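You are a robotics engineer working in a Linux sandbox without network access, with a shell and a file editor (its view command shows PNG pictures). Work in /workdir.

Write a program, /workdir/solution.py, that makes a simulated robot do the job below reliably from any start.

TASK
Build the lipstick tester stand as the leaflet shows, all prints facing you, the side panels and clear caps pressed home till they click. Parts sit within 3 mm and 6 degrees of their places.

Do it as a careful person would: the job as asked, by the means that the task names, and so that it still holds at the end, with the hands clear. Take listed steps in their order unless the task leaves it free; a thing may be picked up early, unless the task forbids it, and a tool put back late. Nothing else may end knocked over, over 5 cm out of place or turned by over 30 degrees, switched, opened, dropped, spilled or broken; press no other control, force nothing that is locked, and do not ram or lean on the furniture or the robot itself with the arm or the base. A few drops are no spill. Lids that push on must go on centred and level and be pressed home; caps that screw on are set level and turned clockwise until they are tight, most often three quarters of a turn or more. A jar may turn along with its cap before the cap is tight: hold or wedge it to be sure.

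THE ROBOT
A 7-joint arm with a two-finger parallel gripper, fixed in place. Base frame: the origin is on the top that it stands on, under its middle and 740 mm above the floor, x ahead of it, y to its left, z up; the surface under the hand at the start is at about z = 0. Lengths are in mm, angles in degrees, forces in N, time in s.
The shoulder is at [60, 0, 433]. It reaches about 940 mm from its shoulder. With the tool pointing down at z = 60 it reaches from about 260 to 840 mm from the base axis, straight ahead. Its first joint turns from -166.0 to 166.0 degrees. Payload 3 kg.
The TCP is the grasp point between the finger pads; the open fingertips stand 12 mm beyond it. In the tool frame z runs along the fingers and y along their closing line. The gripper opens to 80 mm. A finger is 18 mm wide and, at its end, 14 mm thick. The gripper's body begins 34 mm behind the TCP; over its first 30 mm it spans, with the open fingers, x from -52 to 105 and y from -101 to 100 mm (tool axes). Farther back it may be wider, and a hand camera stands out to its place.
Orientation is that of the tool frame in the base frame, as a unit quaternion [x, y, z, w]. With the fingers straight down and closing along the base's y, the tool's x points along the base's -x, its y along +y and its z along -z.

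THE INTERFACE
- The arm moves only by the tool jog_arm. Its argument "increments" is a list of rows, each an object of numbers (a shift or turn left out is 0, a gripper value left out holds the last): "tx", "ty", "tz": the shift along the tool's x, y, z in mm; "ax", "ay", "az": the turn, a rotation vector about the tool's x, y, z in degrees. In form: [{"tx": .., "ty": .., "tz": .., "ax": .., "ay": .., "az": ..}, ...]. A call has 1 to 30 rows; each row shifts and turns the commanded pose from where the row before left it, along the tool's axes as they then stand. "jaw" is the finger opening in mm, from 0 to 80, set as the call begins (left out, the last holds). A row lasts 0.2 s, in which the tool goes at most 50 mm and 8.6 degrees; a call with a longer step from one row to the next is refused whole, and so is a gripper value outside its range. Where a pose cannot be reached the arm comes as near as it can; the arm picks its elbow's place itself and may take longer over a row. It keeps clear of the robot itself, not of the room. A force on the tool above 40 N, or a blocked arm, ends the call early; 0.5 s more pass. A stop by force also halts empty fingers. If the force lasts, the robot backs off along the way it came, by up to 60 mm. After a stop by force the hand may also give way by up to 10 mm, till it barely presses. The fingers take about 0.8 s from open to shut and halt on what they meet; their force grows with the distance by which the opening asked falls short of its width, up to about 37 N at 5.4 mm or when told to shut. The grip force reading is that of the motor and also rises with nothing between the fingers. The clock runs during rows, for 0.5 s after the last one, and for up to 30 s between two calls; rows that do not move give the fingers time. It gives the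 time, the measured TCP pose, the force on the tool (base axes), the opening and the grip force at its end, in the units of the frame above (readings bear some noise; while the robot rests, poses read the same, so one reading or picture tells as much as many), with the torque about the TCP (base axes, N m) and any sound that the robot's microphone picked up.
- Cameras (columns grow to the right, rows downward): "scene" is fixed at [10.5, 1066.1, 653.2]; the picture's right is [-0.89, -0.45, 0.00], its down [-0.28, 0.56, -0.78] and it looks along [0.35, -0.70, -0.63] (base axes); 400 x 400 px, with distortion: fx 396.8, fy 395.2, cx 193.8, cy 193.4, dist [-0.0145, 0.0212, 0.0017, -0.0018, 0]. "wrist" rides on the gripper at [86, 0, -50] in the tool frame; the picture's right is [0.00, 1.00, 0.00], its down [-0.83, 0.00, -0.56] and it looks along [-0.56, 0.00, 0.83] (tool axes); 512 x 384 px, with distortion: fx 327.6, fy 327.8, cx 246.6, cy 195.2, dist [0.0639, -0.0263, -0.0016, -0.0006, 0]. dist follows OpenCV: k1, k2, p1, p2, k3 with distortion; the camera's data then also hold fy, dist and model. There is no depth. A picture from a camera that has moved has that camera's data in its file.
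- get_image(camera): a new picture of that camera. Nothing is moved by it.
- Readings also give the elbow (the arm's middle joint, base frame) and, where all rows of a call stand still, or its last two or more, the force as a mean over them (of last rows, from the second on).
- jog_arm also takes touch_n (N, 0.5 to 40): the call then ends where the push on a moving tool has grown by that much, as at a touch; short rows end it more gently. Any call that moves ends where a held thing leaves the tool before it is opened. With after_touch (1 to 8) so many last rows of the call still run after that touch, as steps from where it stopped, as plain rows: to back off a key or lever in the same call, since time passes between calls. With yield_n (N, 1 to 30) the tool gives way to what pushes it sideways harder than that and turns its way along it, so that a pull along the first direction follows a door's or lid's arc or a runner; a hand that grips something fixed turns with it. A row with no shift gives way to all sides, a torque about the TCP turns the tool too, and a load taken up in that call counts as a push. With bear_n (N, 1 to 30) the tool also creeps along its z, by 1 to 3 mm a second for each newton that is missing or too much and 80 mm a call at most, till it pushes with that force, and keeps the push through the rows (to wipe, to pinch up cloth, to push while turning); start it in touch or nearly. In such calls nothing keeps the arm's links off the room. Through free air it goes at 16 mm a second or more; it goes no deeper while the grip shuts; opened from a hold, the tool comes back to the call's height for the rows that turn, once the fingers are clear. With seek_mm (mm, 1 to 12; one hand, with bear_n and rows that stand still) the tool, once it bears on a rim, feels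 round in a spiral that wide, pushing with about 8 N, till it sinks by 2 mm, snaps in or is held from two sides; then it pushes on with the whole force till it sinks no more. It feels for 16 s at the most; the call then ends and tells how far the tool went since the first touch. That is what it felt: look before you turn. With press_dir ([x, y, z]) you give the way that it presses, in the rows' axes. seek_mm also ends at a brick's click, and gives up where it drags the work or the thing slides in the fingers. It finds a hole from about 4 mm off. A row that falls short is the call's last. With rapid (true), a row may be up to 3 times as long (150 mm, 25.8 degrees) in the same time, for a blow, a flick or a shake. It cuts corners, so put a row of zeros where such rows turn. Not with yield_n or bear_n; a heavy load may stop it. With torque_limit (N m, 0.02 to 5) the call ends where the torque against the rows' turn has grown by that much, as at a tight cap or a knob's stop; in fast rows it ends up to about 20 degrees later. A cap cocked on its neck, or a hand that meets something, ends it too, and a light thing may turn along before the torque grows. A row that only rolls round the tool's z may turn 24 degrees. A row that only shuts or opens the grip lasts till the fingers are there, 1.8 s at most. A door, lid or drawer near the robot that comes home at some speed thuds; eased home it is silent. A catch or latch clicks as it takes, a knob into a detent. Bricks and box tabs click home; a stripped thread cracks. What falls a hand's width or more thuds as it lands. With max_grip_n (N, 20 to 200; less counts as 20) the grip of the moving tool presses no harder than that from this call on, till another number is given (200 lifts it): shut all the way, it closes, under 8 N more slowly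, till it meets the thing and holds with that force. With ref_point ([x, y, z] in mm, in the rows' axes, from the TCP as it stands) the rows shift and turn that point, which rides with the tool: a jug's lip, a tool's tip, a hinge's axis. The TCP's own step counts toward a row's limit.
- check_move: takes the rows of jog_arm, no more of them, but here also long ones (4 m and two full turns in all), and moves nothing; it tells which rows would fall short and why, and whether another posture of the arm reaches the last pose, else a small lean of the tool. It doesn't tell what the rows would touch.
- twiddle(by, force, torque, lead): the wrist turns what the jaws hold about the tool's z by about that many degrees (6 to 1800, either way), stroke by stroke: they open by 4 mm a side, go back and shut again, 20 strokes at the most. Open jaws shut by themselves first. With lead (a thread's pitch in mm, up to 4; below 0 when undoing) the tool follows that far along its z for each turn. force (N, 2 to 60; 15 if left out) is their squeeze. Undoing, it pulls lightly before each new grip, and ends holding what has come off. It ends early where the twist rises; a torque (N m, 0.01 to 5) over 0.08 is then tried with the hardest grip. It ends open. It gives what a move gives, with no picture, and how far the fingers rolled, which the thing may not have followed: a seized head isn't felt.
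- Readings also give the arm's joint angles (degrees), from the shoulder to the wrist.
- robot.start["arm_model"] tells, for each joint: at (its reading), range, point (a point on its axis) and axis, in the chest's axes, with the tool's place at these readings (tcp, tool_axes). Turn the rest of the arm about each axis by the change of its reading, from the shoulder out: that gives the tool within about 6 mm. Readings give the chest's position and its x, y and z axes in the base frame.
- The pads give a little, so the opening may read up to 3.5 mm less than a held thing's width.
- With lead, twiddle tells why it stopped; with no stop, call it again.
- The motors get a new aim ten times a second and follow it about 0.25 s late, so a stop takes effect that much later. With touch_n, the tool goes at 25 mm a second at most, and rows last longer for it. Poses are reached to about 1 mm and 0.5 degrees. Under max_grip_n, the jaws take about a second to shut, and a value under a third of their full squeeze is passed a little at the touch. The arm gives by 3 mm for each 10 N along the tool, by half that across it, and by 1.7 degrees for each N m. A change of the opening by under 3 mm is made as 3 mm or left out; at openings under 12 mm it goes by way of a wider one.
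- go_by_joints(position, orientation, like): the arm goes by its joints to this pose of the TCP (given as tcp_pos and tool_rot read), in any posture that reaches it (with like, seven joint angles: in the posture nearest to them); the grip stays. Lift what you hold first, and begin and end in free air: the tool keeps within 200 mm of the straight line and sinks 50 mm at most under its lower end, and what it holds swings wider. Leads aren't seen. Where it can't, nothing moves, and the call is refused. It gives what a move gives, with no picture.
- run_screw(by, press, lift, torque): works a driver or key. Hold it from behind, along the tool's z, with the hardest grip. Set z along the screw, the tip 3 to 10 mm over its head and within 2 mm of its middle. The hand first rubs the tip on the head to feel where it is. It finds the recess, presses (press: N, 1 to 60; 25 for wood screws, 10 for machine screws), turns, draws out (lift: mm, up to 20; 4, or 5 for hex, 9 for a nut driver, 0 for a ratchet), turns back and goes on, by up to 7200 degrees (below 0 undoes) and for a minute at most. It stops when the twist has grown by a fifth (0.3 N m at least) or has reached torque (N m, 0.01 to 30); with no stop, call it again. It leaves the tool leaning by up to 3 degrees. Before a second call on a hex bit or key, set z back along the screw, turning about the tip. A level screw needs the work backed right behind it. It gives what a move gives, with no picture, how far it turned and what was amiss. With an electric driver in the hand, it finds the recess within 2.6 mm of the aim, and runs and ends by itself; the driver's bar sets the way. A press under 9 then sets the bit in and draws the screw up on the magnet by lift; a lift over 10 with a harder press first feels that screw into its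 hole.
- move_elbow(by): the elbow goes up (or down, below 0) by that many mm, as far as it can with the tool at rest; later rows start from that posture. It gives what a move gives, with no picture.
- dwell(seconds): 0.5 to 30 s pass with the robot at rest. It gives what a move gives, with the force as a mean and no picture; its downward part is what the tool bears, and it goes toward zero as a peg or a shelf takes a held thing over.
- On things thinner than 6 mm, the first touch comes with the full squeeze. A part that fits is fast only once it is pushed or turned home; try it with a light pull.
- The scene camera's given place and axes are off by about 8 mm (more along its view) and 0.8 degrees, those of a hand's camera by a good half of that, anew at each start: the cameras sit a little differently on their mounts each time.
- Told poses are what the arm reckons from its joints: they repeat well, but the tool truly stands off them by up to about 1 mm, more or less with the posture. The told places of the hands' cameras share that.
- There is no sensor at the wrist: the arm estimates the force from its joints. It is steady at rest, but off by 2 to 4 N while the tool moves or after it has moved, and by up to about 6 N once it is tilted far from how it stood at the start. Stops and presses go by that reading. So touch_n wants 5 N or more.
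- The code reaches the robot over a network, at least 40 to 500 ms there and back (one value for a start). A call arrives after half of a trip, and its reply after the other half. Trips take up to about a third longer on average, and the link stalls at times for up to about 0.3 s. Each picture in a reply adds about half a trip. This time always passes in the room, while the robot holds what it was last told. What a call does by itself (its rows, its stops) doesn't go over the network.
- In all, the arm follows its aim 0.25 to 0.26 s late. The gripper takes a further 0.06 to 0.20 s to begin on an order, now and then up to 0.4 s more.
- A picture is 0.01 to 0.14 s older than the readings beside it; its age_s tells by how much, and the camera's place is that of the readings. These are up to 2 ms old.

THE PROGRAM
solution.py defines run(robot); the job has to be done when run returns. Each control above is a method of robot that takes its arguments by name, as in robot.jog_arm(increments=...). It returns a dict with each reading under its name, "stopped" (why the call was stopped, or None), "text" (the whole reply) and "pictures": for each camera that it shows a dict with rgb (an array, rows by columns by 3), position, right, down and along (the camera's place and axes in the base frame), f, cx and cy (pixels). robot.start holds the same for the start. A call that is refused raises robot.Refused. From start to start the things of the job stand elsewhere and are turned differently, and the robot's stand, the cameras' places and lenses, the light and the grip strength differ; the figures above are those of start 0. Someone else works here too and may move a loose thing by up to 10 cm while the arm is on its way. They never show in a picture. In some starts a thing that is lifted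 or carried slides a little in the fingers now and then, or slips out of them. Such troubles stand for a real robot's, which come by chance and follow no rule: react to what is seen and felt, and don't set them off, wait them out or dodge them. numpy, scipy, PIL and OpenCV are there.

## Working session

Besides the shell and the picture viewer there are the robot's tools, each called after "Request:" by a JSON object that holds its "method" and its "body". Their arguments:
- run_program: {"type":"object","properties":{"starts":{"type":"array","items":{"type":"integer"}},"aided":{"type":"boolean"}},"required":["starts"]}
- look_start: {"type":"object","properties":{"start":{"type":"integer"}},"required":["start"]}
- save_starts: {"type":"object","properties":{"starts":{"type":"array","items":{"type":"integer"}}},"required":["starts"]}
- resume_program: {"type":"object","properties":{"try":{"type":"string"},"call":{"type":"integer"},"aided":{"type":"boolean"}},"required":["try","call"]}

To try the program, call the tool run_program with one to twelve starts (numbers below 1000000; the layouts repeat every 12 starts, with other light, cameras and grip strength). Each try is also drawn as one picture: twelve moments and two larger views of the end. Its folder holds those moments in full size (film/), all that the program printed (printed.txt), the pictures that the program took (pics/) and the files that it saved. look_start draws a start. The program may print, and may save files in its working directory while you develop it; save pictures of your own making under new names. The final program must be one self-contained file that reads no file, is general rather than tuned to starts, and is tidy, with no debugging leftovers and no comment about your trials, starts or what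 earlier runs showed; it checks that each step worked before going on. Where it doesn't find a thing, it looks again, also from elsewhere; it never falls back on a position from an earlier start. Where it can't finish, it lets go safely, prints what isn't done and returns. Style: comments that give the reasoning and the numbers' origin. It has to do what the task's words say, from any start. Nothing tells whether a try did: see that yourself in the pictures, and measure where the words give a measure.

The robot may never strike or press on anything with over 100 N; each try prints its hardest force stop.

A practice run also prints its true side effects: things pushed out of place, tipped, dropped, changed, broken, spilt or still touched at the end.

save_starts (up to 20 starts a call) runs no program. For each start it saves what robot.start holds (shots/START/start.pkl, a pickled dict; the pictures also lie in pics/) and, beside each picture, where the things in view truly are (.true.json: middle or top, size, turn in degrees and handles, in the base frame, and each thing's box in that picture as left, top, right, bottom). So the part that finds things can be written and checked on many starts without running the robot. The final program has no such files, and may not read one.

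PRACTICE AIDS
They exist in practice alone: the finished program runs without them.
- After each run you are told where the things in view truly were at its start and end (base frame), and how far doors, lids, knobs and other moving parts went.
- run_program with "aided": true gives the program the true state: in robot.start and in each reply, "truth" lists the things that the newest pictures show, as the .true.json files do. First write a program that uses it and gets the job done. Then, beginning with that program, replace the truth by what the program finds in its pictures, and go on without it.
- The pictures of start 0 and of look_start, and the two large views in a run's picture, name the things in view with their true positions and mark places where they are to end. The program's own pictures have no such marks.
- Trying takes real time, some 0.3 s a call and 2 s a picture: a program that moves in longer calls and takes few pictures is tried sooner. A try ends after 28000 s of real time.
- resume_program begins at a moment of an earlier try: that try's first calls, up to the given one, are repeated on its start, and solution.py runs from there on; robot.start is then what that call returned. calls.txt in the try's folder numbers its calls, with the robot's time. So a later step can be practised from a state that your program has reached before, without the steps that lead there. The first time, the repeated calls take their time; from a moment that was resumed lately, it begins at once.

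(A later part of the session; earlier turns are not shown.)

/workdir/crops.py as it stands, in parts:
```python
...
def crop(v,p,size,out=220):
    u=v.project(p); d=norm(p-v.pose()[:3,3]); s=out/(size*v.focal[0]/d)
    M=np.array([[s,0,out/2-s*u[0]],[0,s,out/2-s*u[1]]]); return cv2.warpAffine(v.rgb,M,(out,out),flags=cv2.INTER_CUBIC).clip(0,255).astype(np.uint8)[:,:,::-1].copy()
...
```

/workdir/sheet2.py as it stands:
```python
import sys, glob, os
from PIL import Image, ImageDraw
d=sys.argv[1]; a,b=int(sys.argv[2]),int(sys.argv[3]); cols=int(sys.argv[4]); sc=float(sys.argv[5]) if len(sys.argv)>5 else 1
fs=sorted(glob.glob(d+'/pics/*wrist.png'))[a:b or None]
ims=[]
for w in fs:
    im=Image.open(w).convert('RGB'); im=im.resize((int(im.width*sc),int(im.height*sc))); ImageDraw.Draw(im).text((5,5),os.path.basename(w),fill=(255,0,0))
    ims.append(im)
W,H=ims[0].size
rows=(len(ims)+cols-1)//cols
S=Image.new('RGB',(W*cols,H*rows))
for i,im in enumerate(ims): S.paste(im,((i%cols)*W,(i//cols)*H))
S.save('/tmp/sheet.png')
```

View /tmp/a.png

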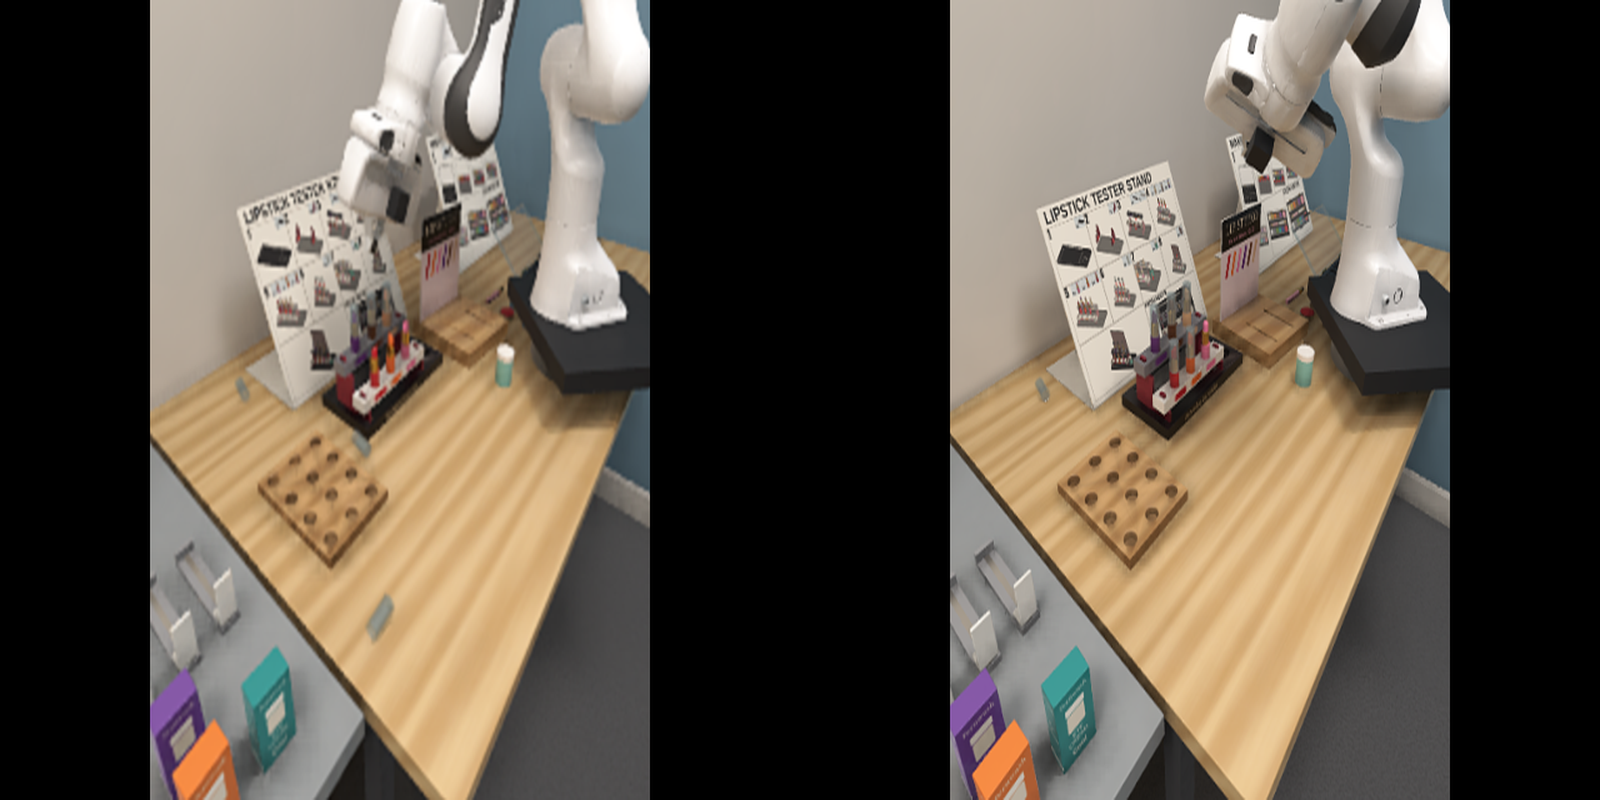

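```bash
cd /workdir && python3 - <<'EOF'
from PIL import Image
import glob
fs=sorted(glob.glob('/workdir/runs/057_start90/film/*.png'))
print(fs, Image.open(fs[0]).size)
S=Image.new('RGB',(1800,1200))
for i,k in enumerate((0,3,5,6,7,8)):
    im=Image.open(fs[k]).convert('RGB'); w,h=im.size
    im=im.crop(((w-h)//2,0,(w+h)//2,h))
    S.paste(im.resize((600,600),Image.LANCZOS),(600*(i%3),600*(i//3)))
S.save('/tmp/a.png')
EOF
python3 sheet2.py runs/057_start90 -36 0 6 0.55
```

```text
['/workdir/runs/057_start90/film/00_0s.png', '/workdir/runs/057_start90/film/01_39s.png', '/workdir/runs/057_start90/film/02_102s.png', '/workdir/runs/057_start90/film/03_156s.png', '/workdir/runs/057_start90/film/04_220s.png', '/workdir/runs/057_start90/film/05_339s.png', '/workdir/runs/057_start90/film/06_473s.png', '/workdir/runs/057_start90/film/07_721s.png', '/workdir/runs/057_start90/film/08_844s.png', '/workdir/runs/057_start90/film/09_986s.png', '/workdir/runs/057_start90/film/10_1216s.png', '/workdir/runs/057_start90/film/11_1392s.png'] (640, 400)
```

View /tmp/a.png

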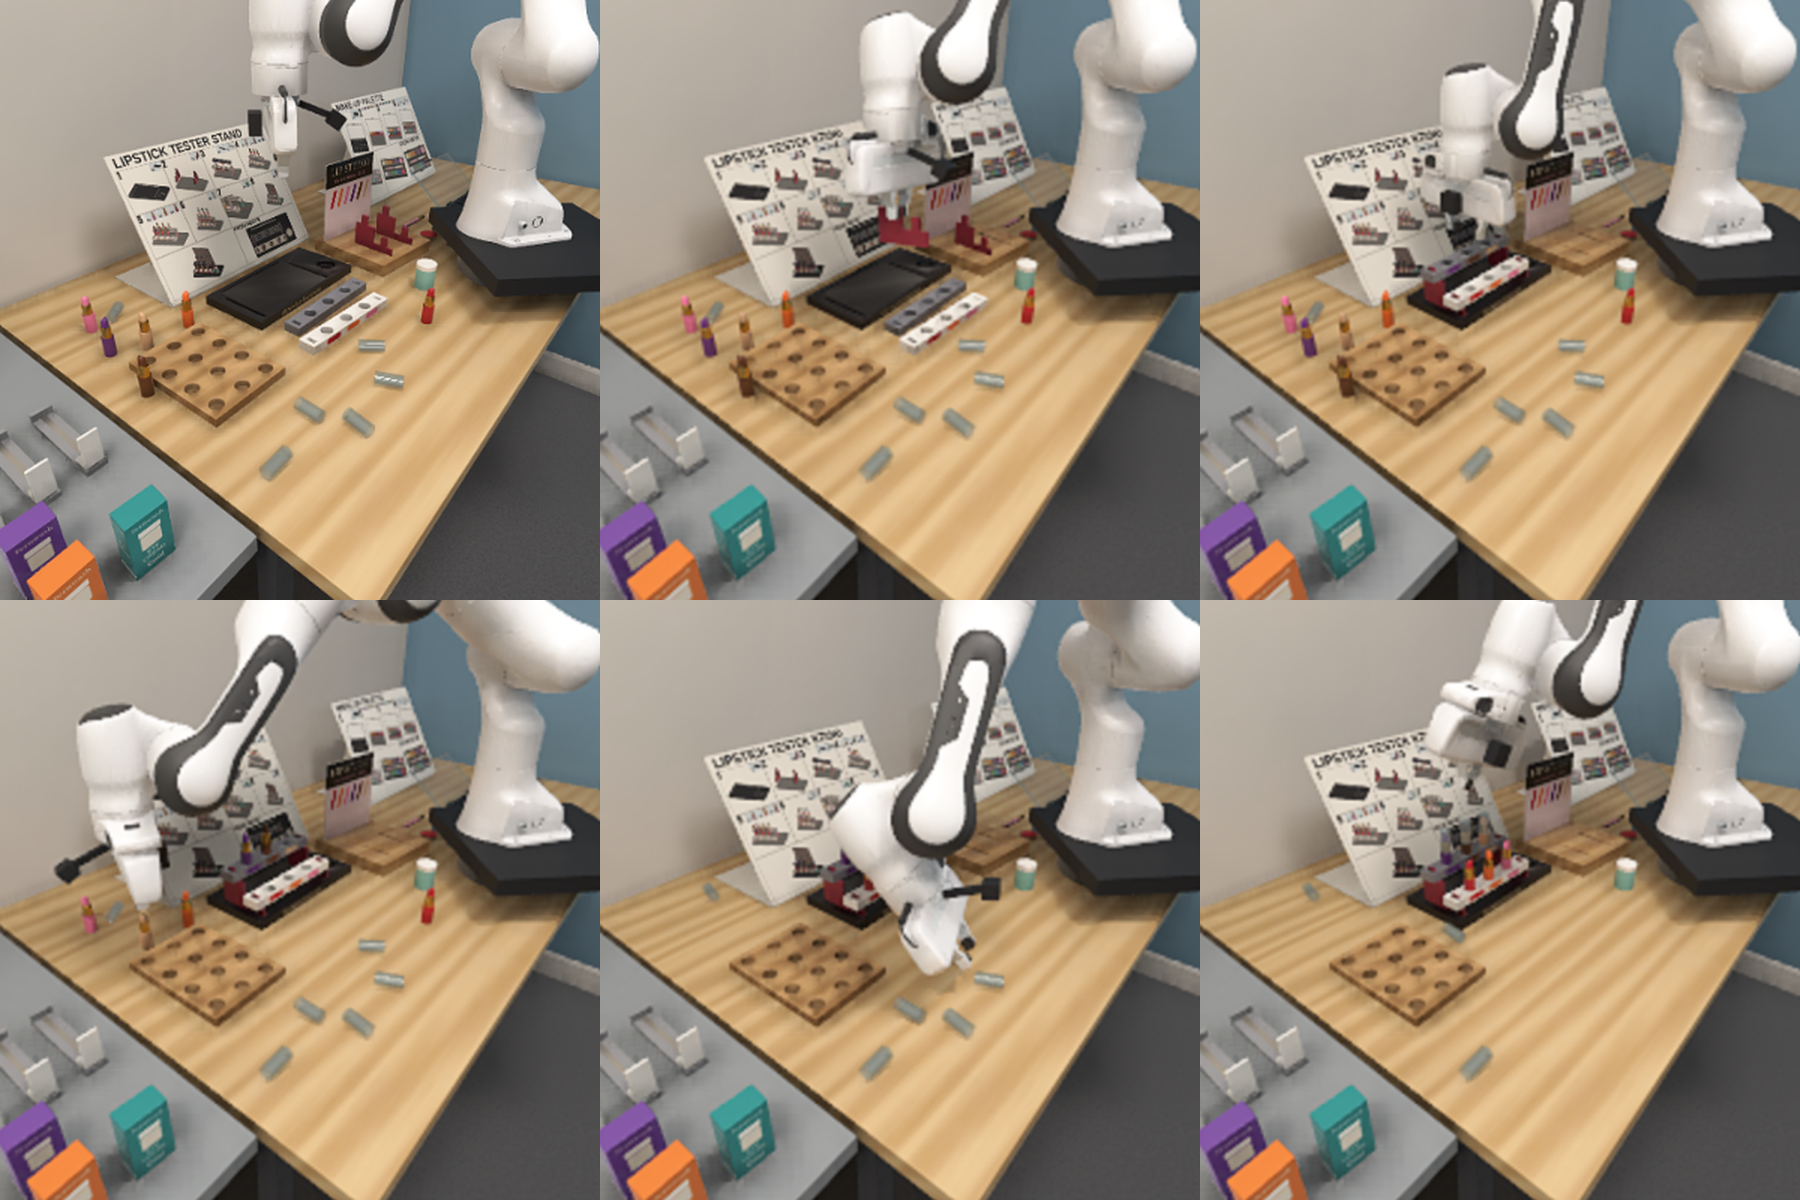

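View /tmp/sheet.png

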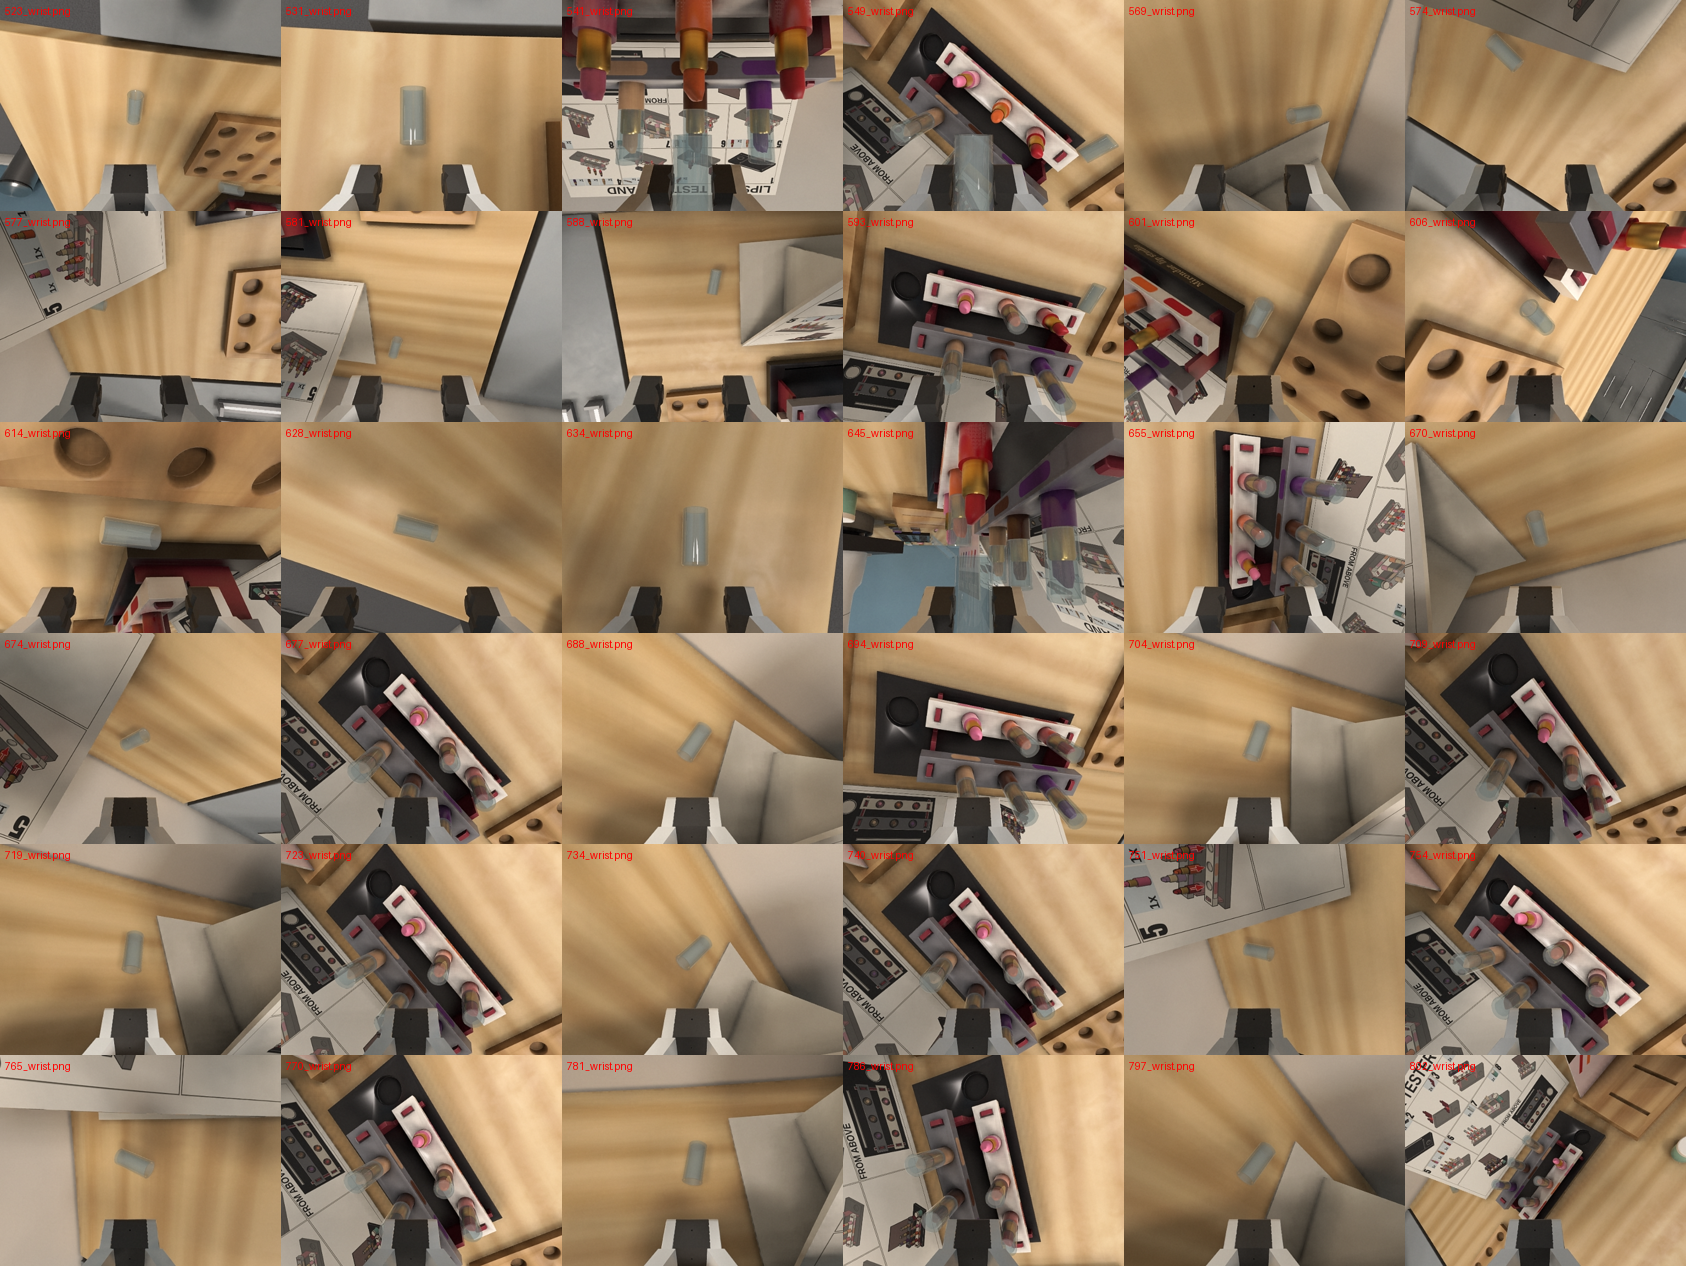

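```bash
cd /workdir; cat tracer.py sol_tracer.py why.sh tr.sh; cat src/a_shapes.py
```

```text
# development tracing of core's methods
import core,time,traceback,numpy as np,pickle,functools,sys
from core import *
import dev
D={'depth':0,'robot':None,'job':None,'t0':time.process_time()}
def ps(T):
    if abs(T[2,2])>0.9: return '(%.1f %.1f %.1f y%.1f%s)'%(*T[:3,3],heading(T[:,0]),'' if T[2,2]>0.9995 else ' t%.1f'%angle(T[:3,2],Z))
    return '(%.1f %.1f %.1f top>%.0f t%.0f)'%(*T[:3,3],heading(T[:,2]),angle(T[:3,2],Z))
def fmt(a):
    if isinstance(a,Thing): return a.kind+ps(a.pose)
    if isinstance(a,Seat): return 'seat:%s(%.0f,%.0f)'%(a.kind,*a.pose[:2,3])
    if isinstance(a,Grasp): return 'grasp(%.0f %.0f %.0f lean%.0f c%.1f)'%(*a.pose[:3,3],angle(a.pose[:3,2],-Z),a.cost)
    if isinstance(a,Way): return 'way(c%.1f %s yaw%.0f tilt%.0f %s o%.0f)'%(a.cost,fmt(a.grasp),heading(-a.stance.pose[:,0]),angle(a.stance.pose[:3,2],-Z),'slack%d'%a.grasp.slack if a.grasp.slack else '',a.stance.opening)
    if isinstance(a,Stance): return 'stance(c%.1f o%s)'%(a.cost,a.opening)
    if isinstance(a,View): return 'V%d'%getattr(a,'n',-1)
    if isinstance(a,np.ndarray): return ps(a) if a.shape==(4,4) else (str(a.round(1).tolist()) if a.size<8 else 'arr')
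    if isinstance(a,(list,tuple)): return '['+' '.join(fmt(x) for x in a[:6])+']'
    if isinstance(a,(float,np.floating)): return '%.2f'%a
    return str(a)[:40]
def say(*a):
    r=D['robot']; print('%4d %5.0f %4.0f'%(r.n,r.last['time'],time.process_time()-D['t0']),' '*D['depth']+' '.join(a),file=D['out'],flush=True)
def wrap(cls,name,enter=False):
    f=getattr(cls,name)
    @functools.wraps(f)
    def g(*a,**k):
        args=' '.join(fmt(x) for x in (a[1:] if isinstance(cls,type) else a[:2]))
        if enter: say('>',name,args); D['depth']+=1
        try: r=f(*a,**k)
        except Exception as e:
            if enter: D['depth']-=1
            say('!',name,type(e).__name__,str(e))
            if isinstance(e,ValueError) and not getattr(e,'told',0): e.told=1; traceback.print_exc(file=D['out']); print('VALUEERROR',e)
            raise
        if enter: D['depth']-=1
        else: say(name,args,'->',fmt(r),*( ['now',fmt(a[1])] if name in('refine','calibrate') else ['now',fmt(a[0])] if name=='fit' else []))
        return r
    setattr(cls,name,g)
def install(robot,out):
    D['robot']=robot; D['out']=out
    if D.get('done'): return
    D['done']=1
    snap=Scout.snap
    def s(self):
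        v=snap(self); v.n=D['robot'].n
        if D.get('states') is not None:
            pickle.dump((v.n,[(t.kind,t.pose) for t in self.arm.things if t is not self.arm.held],self.camera.slant,self.camera.wood,self.arm.width,(self.arm.held.kind,self.arm.pose@self.arm.hold) if self.arm.held else None,[(t.margin,t.sure,t.askew) for t in self.arm.things if t is not self.arm.held],self.table),D['states']); D['states'].flush()
        return v
    Scout.snap=s
    for n in 'survey find_plinth overview inspect check_stand find_again'.split(): wrap(Scout,n,True)
    for n in 'search calibrate refine'.split(): wrap(Scout,n)
    for n in 'mount pick insert press verify move_aside clear_back make_room set_down give_up_load feel_for_cap'.split(): wrap(Job,n,True)
    for n in 'feel_in stand_is_there is_barred'.split(): wrap(Job,n)
    wrap(Planner,'plan')
    for k,f in list(FACING.items()):
        def g(t,v,o,f=f):
            r=f(t,v,o); say('facing',fmt(t),fmt(v),fmt(float(r))); return r
        FACING[k]=g
    fit0=core.fit
    def fit1(t,views,*a,**k):
        r=fit0(t,views,*a,**k)
        if sys._getframe(1).f_code.co_name in('verify',):
            j=D['job']; ref=j.arm.pose@j.arm.hold if j.arm.held is t else None
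            say(' fit',fmt(t),fmt(r),*(['d',fmt(untwist(inv(ref)@t.pose))] if ref is not None else []))
        return r
    core.fit=fit1
    init=Job.__init__
    def i(self,r): init(self,r); D['job']=self
    Job.__init__=i
def run(robot):
    r=dev.Log(robot); D['states']=open('states.pkl','wb'); install(r,open('trace.txt','w'))
    said=[]
    def p(*a):
        if not said or said[-1]!=a or 'Not' in a[0]:
            if len(said)<14 or 'again' not in a[0]: print(r.n,*a)
        said.append(a)
    core.print=p
    try: core.run(r)
    except Exception: traceback.print_exc(file=sys.stdout); traceback.print_exc(file=D['out'])
    print('calls',r.n,'time',r.last['time'],'cpu',round(time.process_time()-D['t0']))
    j=D['job']
    if j.scout.plinth: print('plinth',ps(j.scout.plinth.pose))
import sys; sys.path.insert(0,'/workdir')
from tracer import run
# context of each trouble in a run: why.sh DIR [lines before] [after]
grep -v '> inspect\|> check_stand\|facing\|there V[0-9]* -> True\|> overview\|! mount\|is_barred' $1/trace.txt | grep -B${2:-4} -A${3:-4} ' ! ' | sed 's/  */ /g' | cut -c1-${4:-160}
# short trace: tr.sh DIR from to
awk -v a=${2:-0} -v b=${3:-99999} '$1>=a && $1<=b' $1/trace.txt | grep -v ' fit \| refine \|facing\|> inspect\|> pick\|> check_stand\|gauge V[0-9]* -> False\|there V[0-9]* -> True\|> verify\|> insert\|> overview' | sed 's/  */ /g' | cut -c1-${4:-150}
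"""Build the lipstick tester stand as its leaflet shows.

The hand camera is first calibrated on the plinth. Every part is then found by
its colours, measured by fitting its outline, picked with a grasp that also
suits its place, felt into its seat, pressed home if it clicks, and checked.
A part that was moved or dropped is simply looked for again.

Units are mm, degrees and N. A pose is a 4 x 4 matrix in the base frame. Each
part's own frame has its origin under its middle, z up and its print facing -y.
"""
import heapq
from collections import namedtuple
from contextlib import suppress

import cv2
import numpy as np
from scipy.ndimage import gaussian_filter1d
from scipy.optimize import linear_sum_assignment
from scipy.spatial.transform import Rotation


# ------------------------------------------------------------------ geometry

X, Y, Z = np.eye(3)


def shift(x=0.0, y=0.0, z=0.0):
    T = np.eye(4)
    T[:3, 3] = x, y, z
    return T


def turn(axis, degrees):
    return rigid(Rotation.from_euler(axis, degrees, degrees=True).as_matrix())


def rigid(R, p=(0, 0, 0)):
    T = shift(*p)
    T[:3, :3] = R
    return T


def twist(v):
    """The pose for a shift v[:3] and a rotation vector v[3:]."""
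    return rigid(cv2.Rodrigues(np.radians(v[3:6]))[0], v[:3])


def twists(v):
    """The same for a stack of them."""
    T = np.tile(np.eye(4), (len(v), 1, 1))
    T[:, :3, :3], T[:, :3, 3] = Rotation.from_rotvec(v[:, 3:], degrees=True).as_matrix(), v[:, :3]
    return T


def untwist(T):
    return np.r_[T[:3, 3], Rotation.from_matrix(T[:3, :3]).as_rotvec(degrees=True)]


def inv(T):
    return np.linalg.inv(T)


def apply(T, points):
    """Points moved by one pose, or by each of a stack of poses."""
    moved = np.asarray(points) @ np.swapaxes(T[..., :3, :3], -1, -2)
    return moved + (T[:3, 3] if T.ndim == 2 else T[:, None, :3, 3])


def norm(v):
    return np.sqrt(np.sum(np.square(v), axis=-1))


def unit(v):
    return v / np.maximum(norm(v), 1e-9)[..., None]


def heading(v):
    return np.degrees(np.arctan2(v[1], v[0]))


def angle(a, b):
    return np.degrees(np.arccos(np.clip(unit(a) @ unit(b), -1, 1)))


def raised(T, height):
    return shift(z=height) @ T


def hand_down(yaw, lean=0.0):
    """Tool axes, fingers down, the camera looking towards `yaw`. A positive
    lean swings the fingertips that way too, and so lowers the camera."""
    return turn('z', yaw) @ turn('y', 180 - lean)


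# -------------------------------------------------------------------- shapes

def spread(half, step):
    """A column of values across -1..1: the middles of pieces of 2 * half at most `step` long."""
    count = int(np.ceil(2 * half / step))
    return (2 * np.arange(count)[:, None] + 1) / count - 1


class Solid(namedtuple('Solid', 'round centre half colour')):
    """A box, or a cylinder along z."""

    def distance(self, points):
        d = np.abs(points - self.centre.astype(points.dtype))
        x, y, z = (d[..., i] for i in range(3))
        z = z - self.half[2]
        if self.round:
            x = y = np.hypot(x, y) - self.half[0]
            outside = np.hypot(np.maximum(x, 0), np.maximum(z, 0))
        else:
            x, y = x - self.half[0], y - self.half[1]
            outside = np.sqrt(sum(np.maximum(c, 0) ** 2 for c in (x, y, z)))
        return outside + np.minimum(np.maximum(np.maximum(x, y), z), 0)

    def skin(self, step):
        """Points about `step` apart on the surface, edges included."""
        x, y, z = (np.linspace(-1, 1, int(np.ceil(2 * h / step)) + 1) for h in self.half)
        if self.round:
            a = np.linspace(0, 2 * np.pi, max(8, int(6.3 * self.half[0] / step)), endpoint=False)
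            grid = np.array([(np.cos(t), np.sin(t), h) for t in a for h in z] + [(0, 0, -1), (0, 0, 1)])
        else:
            grid = np.stack(np.meshgrid(x, y, z), -1).reshape(-1, 3)
            grid = grid[np.abs(grid).max(1) == 1]
        return self.centre + grid * self.half

    def patches(self, step):
        """The surface cut into patches: their middles, and their normals scaled by their areas."""
        cuts = [spread(h, step) for h in self.half]
        if self.round:
            radius, a = self.half[0], np.pi * spread(np.pi * self.half[0], min(step, 0.8 * self.half[0]))
            ring = np.cos(a) * X + np.sin(a) * Y
            side = np.vstack([ring + z * Z for z in cuts[2]])
            faces = [(side, side * (X + Y), 4 * np.pi * radius * self.half[2])]
            faces += [(np.vstack([0.7 * ring[::2], 0 * Z]) + end * Z, end * Z, np.pi * radius ** 2) for end in (-1, 1)]
        else:
            faces = [(np.array([i * u + j * v + end * w for i in cuts[k - 2] for j in cuts[k - 1]]), end * w,
                      4 * (self.half @ u) * (self.half @ v))
                     for k, (u, v, w) in enumerate(((Y, Z, X), (Z, X, Y), (X, Y, Z))) for end in (-1, 1)]
        return (self.centre + np.vstack([p for p, _, _ in faces]) * self.half,
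                np.vstack([np.broadcast_to(n, p.shape) * area / len(p) for p, n, area in faces]))

    def edges(self, eye, step):
        """Points on the edges, and on a cylinder's flanks as seen from `eye`, with their tangents."""
        if self.round:
            a = np.pi * spread(np.pi * self.half[0], step)
            lines = [(np.cos(a) * X + np.sin(a) * Y + end * Z, np.cos(a) * Y - np.sin(a) * X) for end in (-1, 1)]
            eye = (eye - self.centre)[:2]
            wide = np.arccos(min(self.half[0] / norm(eye), 1))
            lines += [(np.cos(a) * X + np.sin(a) * Y + spread(self.half[2], step) * Z, Z)
                      for a in np.radians(heading(eye)) + [-wide, wide]]
        else:
            lines = [(spread(self.half @ u, step) * u + i * v + j * w, u)
                     for u, v, w in ((X, Y, Z), (Y, Z, X), (Z, X, Y)) for i in (-1, 1) for j in (-1, 1)]
        return (self.centre + np.vstack([p for p, _ in lines]) * self.half,
                np.vstack([np.broadcast_to(t, p.shape) for p, t in lines]))

    def span(self, eye, rays):
        """Where the lines eye + t * ray enter and leave; enter > leave for a miss."""
        eye = eye - self.centre
        safe = np.where(np.abs(rays) < 1e-9, 1e-9, rays)
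        a, b = (-self.half - eye) / safe, (self.half - eye) / safe
        enter, leave = np.minimum(a, b), np.maximum(a, b)
        if not self.round:
            return enter.max(-1), leave.min(-1)
        flat = np.sum(safe[..., :2] ** 2, -1)
        middle = -(safe[..., :2] @ eye[:2]) / flat
        square = middle ** 2 - (eye[:2] @ eye[:2] - self.half[0] ** 2) / flat
        reach = np.where(square > 0, np.sqrt(np.abs(square)), -1e9)
        return np.maximum(enter[..., 2], middle - reach), np.minimum(leave[..., 2], middle + reach)


def box(x, y, z, colour=''):
    """Each of x, y and z is a range, or a width about zero."""
    spans = np.array([s if np.ndim(s) else (-s / 2, s / 2) for s in (x, y, z)], float)
    return Solid(False, spans.mean(1), np.diff(spans)[:, 0] / 2, colour)


def rod(diameter, z, colour='', x=0.0, y=0.0):
    across = np.array([-diameter, diameter]) / 2
    return box(x + across, y + across, z, colour)._replace(round=True)


# The kit, measured on rectified close-ups from the calibrated hand camera.
SHADES = ('violet', 'cocoa', 'sand', 'ruby', 'coral', 'peony')
SHAPES = {
    'plinth': [box(286.6, 143.6, (0, 20), 'any')],
    'panel': [box(6, 100, (0, 26), 'maroon'), box(6, (0, 50), (0, 62), 'maroon'),
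              box(6, (-36, -20), (0, 48), 'maroon'), box(6, (20, 36), (0, 84), 'maroon')],
    'white': [box(216, 34, (0, 18))],
    'grey': [box(216, 34, (0, 18))],
    'cap': [rod(20.7, (0, 43.8), 'clear')],
    'pot': [rod(40, (0.3, 44), 'teal'), rod(41, (44, 54), 'white')],
    'card': [box(170, 3, (0, 200), 'white')],
    'tray': [box(197, 147, (0, 18))],
    'rack': [box(192, (-70, 132), (0, 26))],
    'leaflet': [box(423, (0, 4), (0, 303), 'white')],
    'easel': [box(423, (70, 230), (0, 130))],
    'mount': [box((-190, 146), (-131, 213), (60, 100)), rod(270, (0, 60))],
    'column': [rod(165, (100, 500))],
    'pole': [rod(80, (100, 1200))],
    # Keep-outs: the wall, the shop's goods beside the kit's patch, and all that is not yet surveyed.
    'wall': [box(3000, (0, 400), (0, 1200))],
    'goods': [box((0, 400), 900, (0, 140))],
    'sign': [box((0, 400), (0, 400), (0, 320))],
    'unseen': [box(4000, 4000, (-600, 0))],
}
KEEP_OUTS = ('easel', 'wall', 'goods', 'sign', 'unseen')
# Cocoa and sand are one hue, darker or lighter, and are told apart only side by side.
SHAPES.update({shade: [rod(20.6, (0, 36), hue), rod(15.9, (36, 56), 'gold'), rod(12, (56, 72), hue)]
               for shade, hue in zip(SHADES, ('violet', 'brown', 'brown', 'ruby', 'coral', 'peony'))})
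# Prints and holes, as skins that only the camera cares about. The sides of the
# plinth and the bars mirror the table, so that their tops alone show their colour.
MARKS = {
    'plinth': [box(286.6, 143.6, (19.9, 20.01), 'black')],
    'card': [box(170, (-1.6, -1.5), (0, 145), 'pink'), box(170, (-1.6, -1.5), (145, 200))],
    'tray': [rod(22.5, (18, 18.1), 'hole', 51.5 * (i - 1.5), 51.5 * (j - 1)) for i in range(4) for j in range(3)],
}
MARKS.update({bar: [box(216, 34, (18, 18.1), bar)] + [rod(22.4, (18.1, 18.2), 'hole', x) for x in (-54, 0, 54)]
              for bar in ('white', 'grey')})
MARKS.update({shade: [rod(12.2, (65, 76), 'any')] for shade in SHADES})  # the tip is cut aslant


class Thing:
    def __init__(self, kind, pose, margin=0.0):
        self.take_for(kind)
        self.pose = pose
        self.margin = margin  # how much more room it needs, being less well known
        self.seat = None  # its place on the stand, once it is there
        self.home = False  # if it has clicked there, where it has to
        self.sure = False  # if it is known which way round it is
        self.askew = False  # if it leans on something
        self.steady = False  # if it has been missed, but turned out not to have moved
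        self.cleared = False  # if it is known to be out of the stand's shadow
        self.views = []  # the pictures that it was found in, while it has not been moved
        self.suits = None  # for a lipstick, how well each shade suits it
        self.mishaps = 0

    def take_for(self, kind):
        self.kind, self.solids = kind, SHAPES[kind]
        self.looks = self.solids + MARKS.get(kind, [])
        self.coloured = [s for s in self.looks if s.colour not in ('', 'any')]
        self.round = self.solids[0].round
        self.height = max(s.centre[2] + s.half[2] for s in self.solids)

    def skin(self, step=10):
        return np.vstack([s.skin(step) for s in self.solids])

    def middle(self):
        return apply(self.pose, [0, 0, self.height / 2])

    def upright(self):
        return self.pose[2, 2] > 0.9

    def inverted(self):
        return self.round and self.pose[2, 2] < -0.7

    def hit(self, eye, rays):
        """For each ray, how far it goes to the thing, and the solid that it meets."""
        back = inv(self.pose)
        spans = np.array([s.span(apply(back, eye), rays @ back[:3, :3].T) for s in self.looks])
        depth = np.where((spans[:, 0] < spans[:, 1]) & (spans[:, 0] > 0), spans[:, 0], np.inf)
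        return depth.min(0), depth.argmin(0)

    def distance(self, points):
        local = apply(inv(self.pose).astype(points.dtype), points)
        return np.min([s.distance(local) for s in self.solids], axis=0) - self.margin


def flipped(thing):
    """The pose that fills the same room the other way round."""
    return thing.pose @ (shift(z=thing.height) @ turn('x', 180) if thing.round else turn('z', 180))


# The hand in the tool frame, from the given figures and pictures of its sides:
# palm, body, the block opposite the camera, the camera and its stalk.
HAND = np.vstack([
    box(38, 196, (-40, -34)).skin(9), box(46, 206, (-60, -44)).skin(14),
    box(60, 206, (-115, -75)).skin(25), box((-54, -30), 34, (-82, -45)).skin(9),
    apply(shift(94, 0, -66) @ turn('y', -34), box(26, 30, 26).skin(9)),
    apply(shift(55, 0, -85) @ turn('y', -25), box(60, 10, 10).skin(10)),
    box(88, (-92, 60), (-165, -115)).skin(28)])
FINGER = np.vstack([box(18, (0, 14), (-8, 12)).skin(5), box(20, (6, 22), (-18, -14)).skin(7),
                    box(21, (12, 27), (-34, -23)).skin(7)])


def fingers(opening):
    one = FINGER + [0, opening / 2, 0]
    return np.vstack([one, one * [1, -1, 1]])


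def room_around(points, things, enough=30.0):
    """For each of a stack of point sets, its least distance to the things."""
    points = points.astype(np.float32)
    room = np.full(len(points), enough)
    for thing in things:
        corners = apply(thing.pose, thing.skin(1e3))
        pad = enough + thing.margin + 0.1 * thing.solids[0].half[0] * thing.round
        low, high = corners.min(0) - pad, corners.max(0) + pad
        near = points[..., 2] < high[2]
        for i in range(2):
            near &= (points[..., i] > low[i]) & (points[..., i] < high[i])
        if near.any():
            np.minimum.at(room, np.nonzero(near)[0], thing.distance(points[near]))
    return room
```

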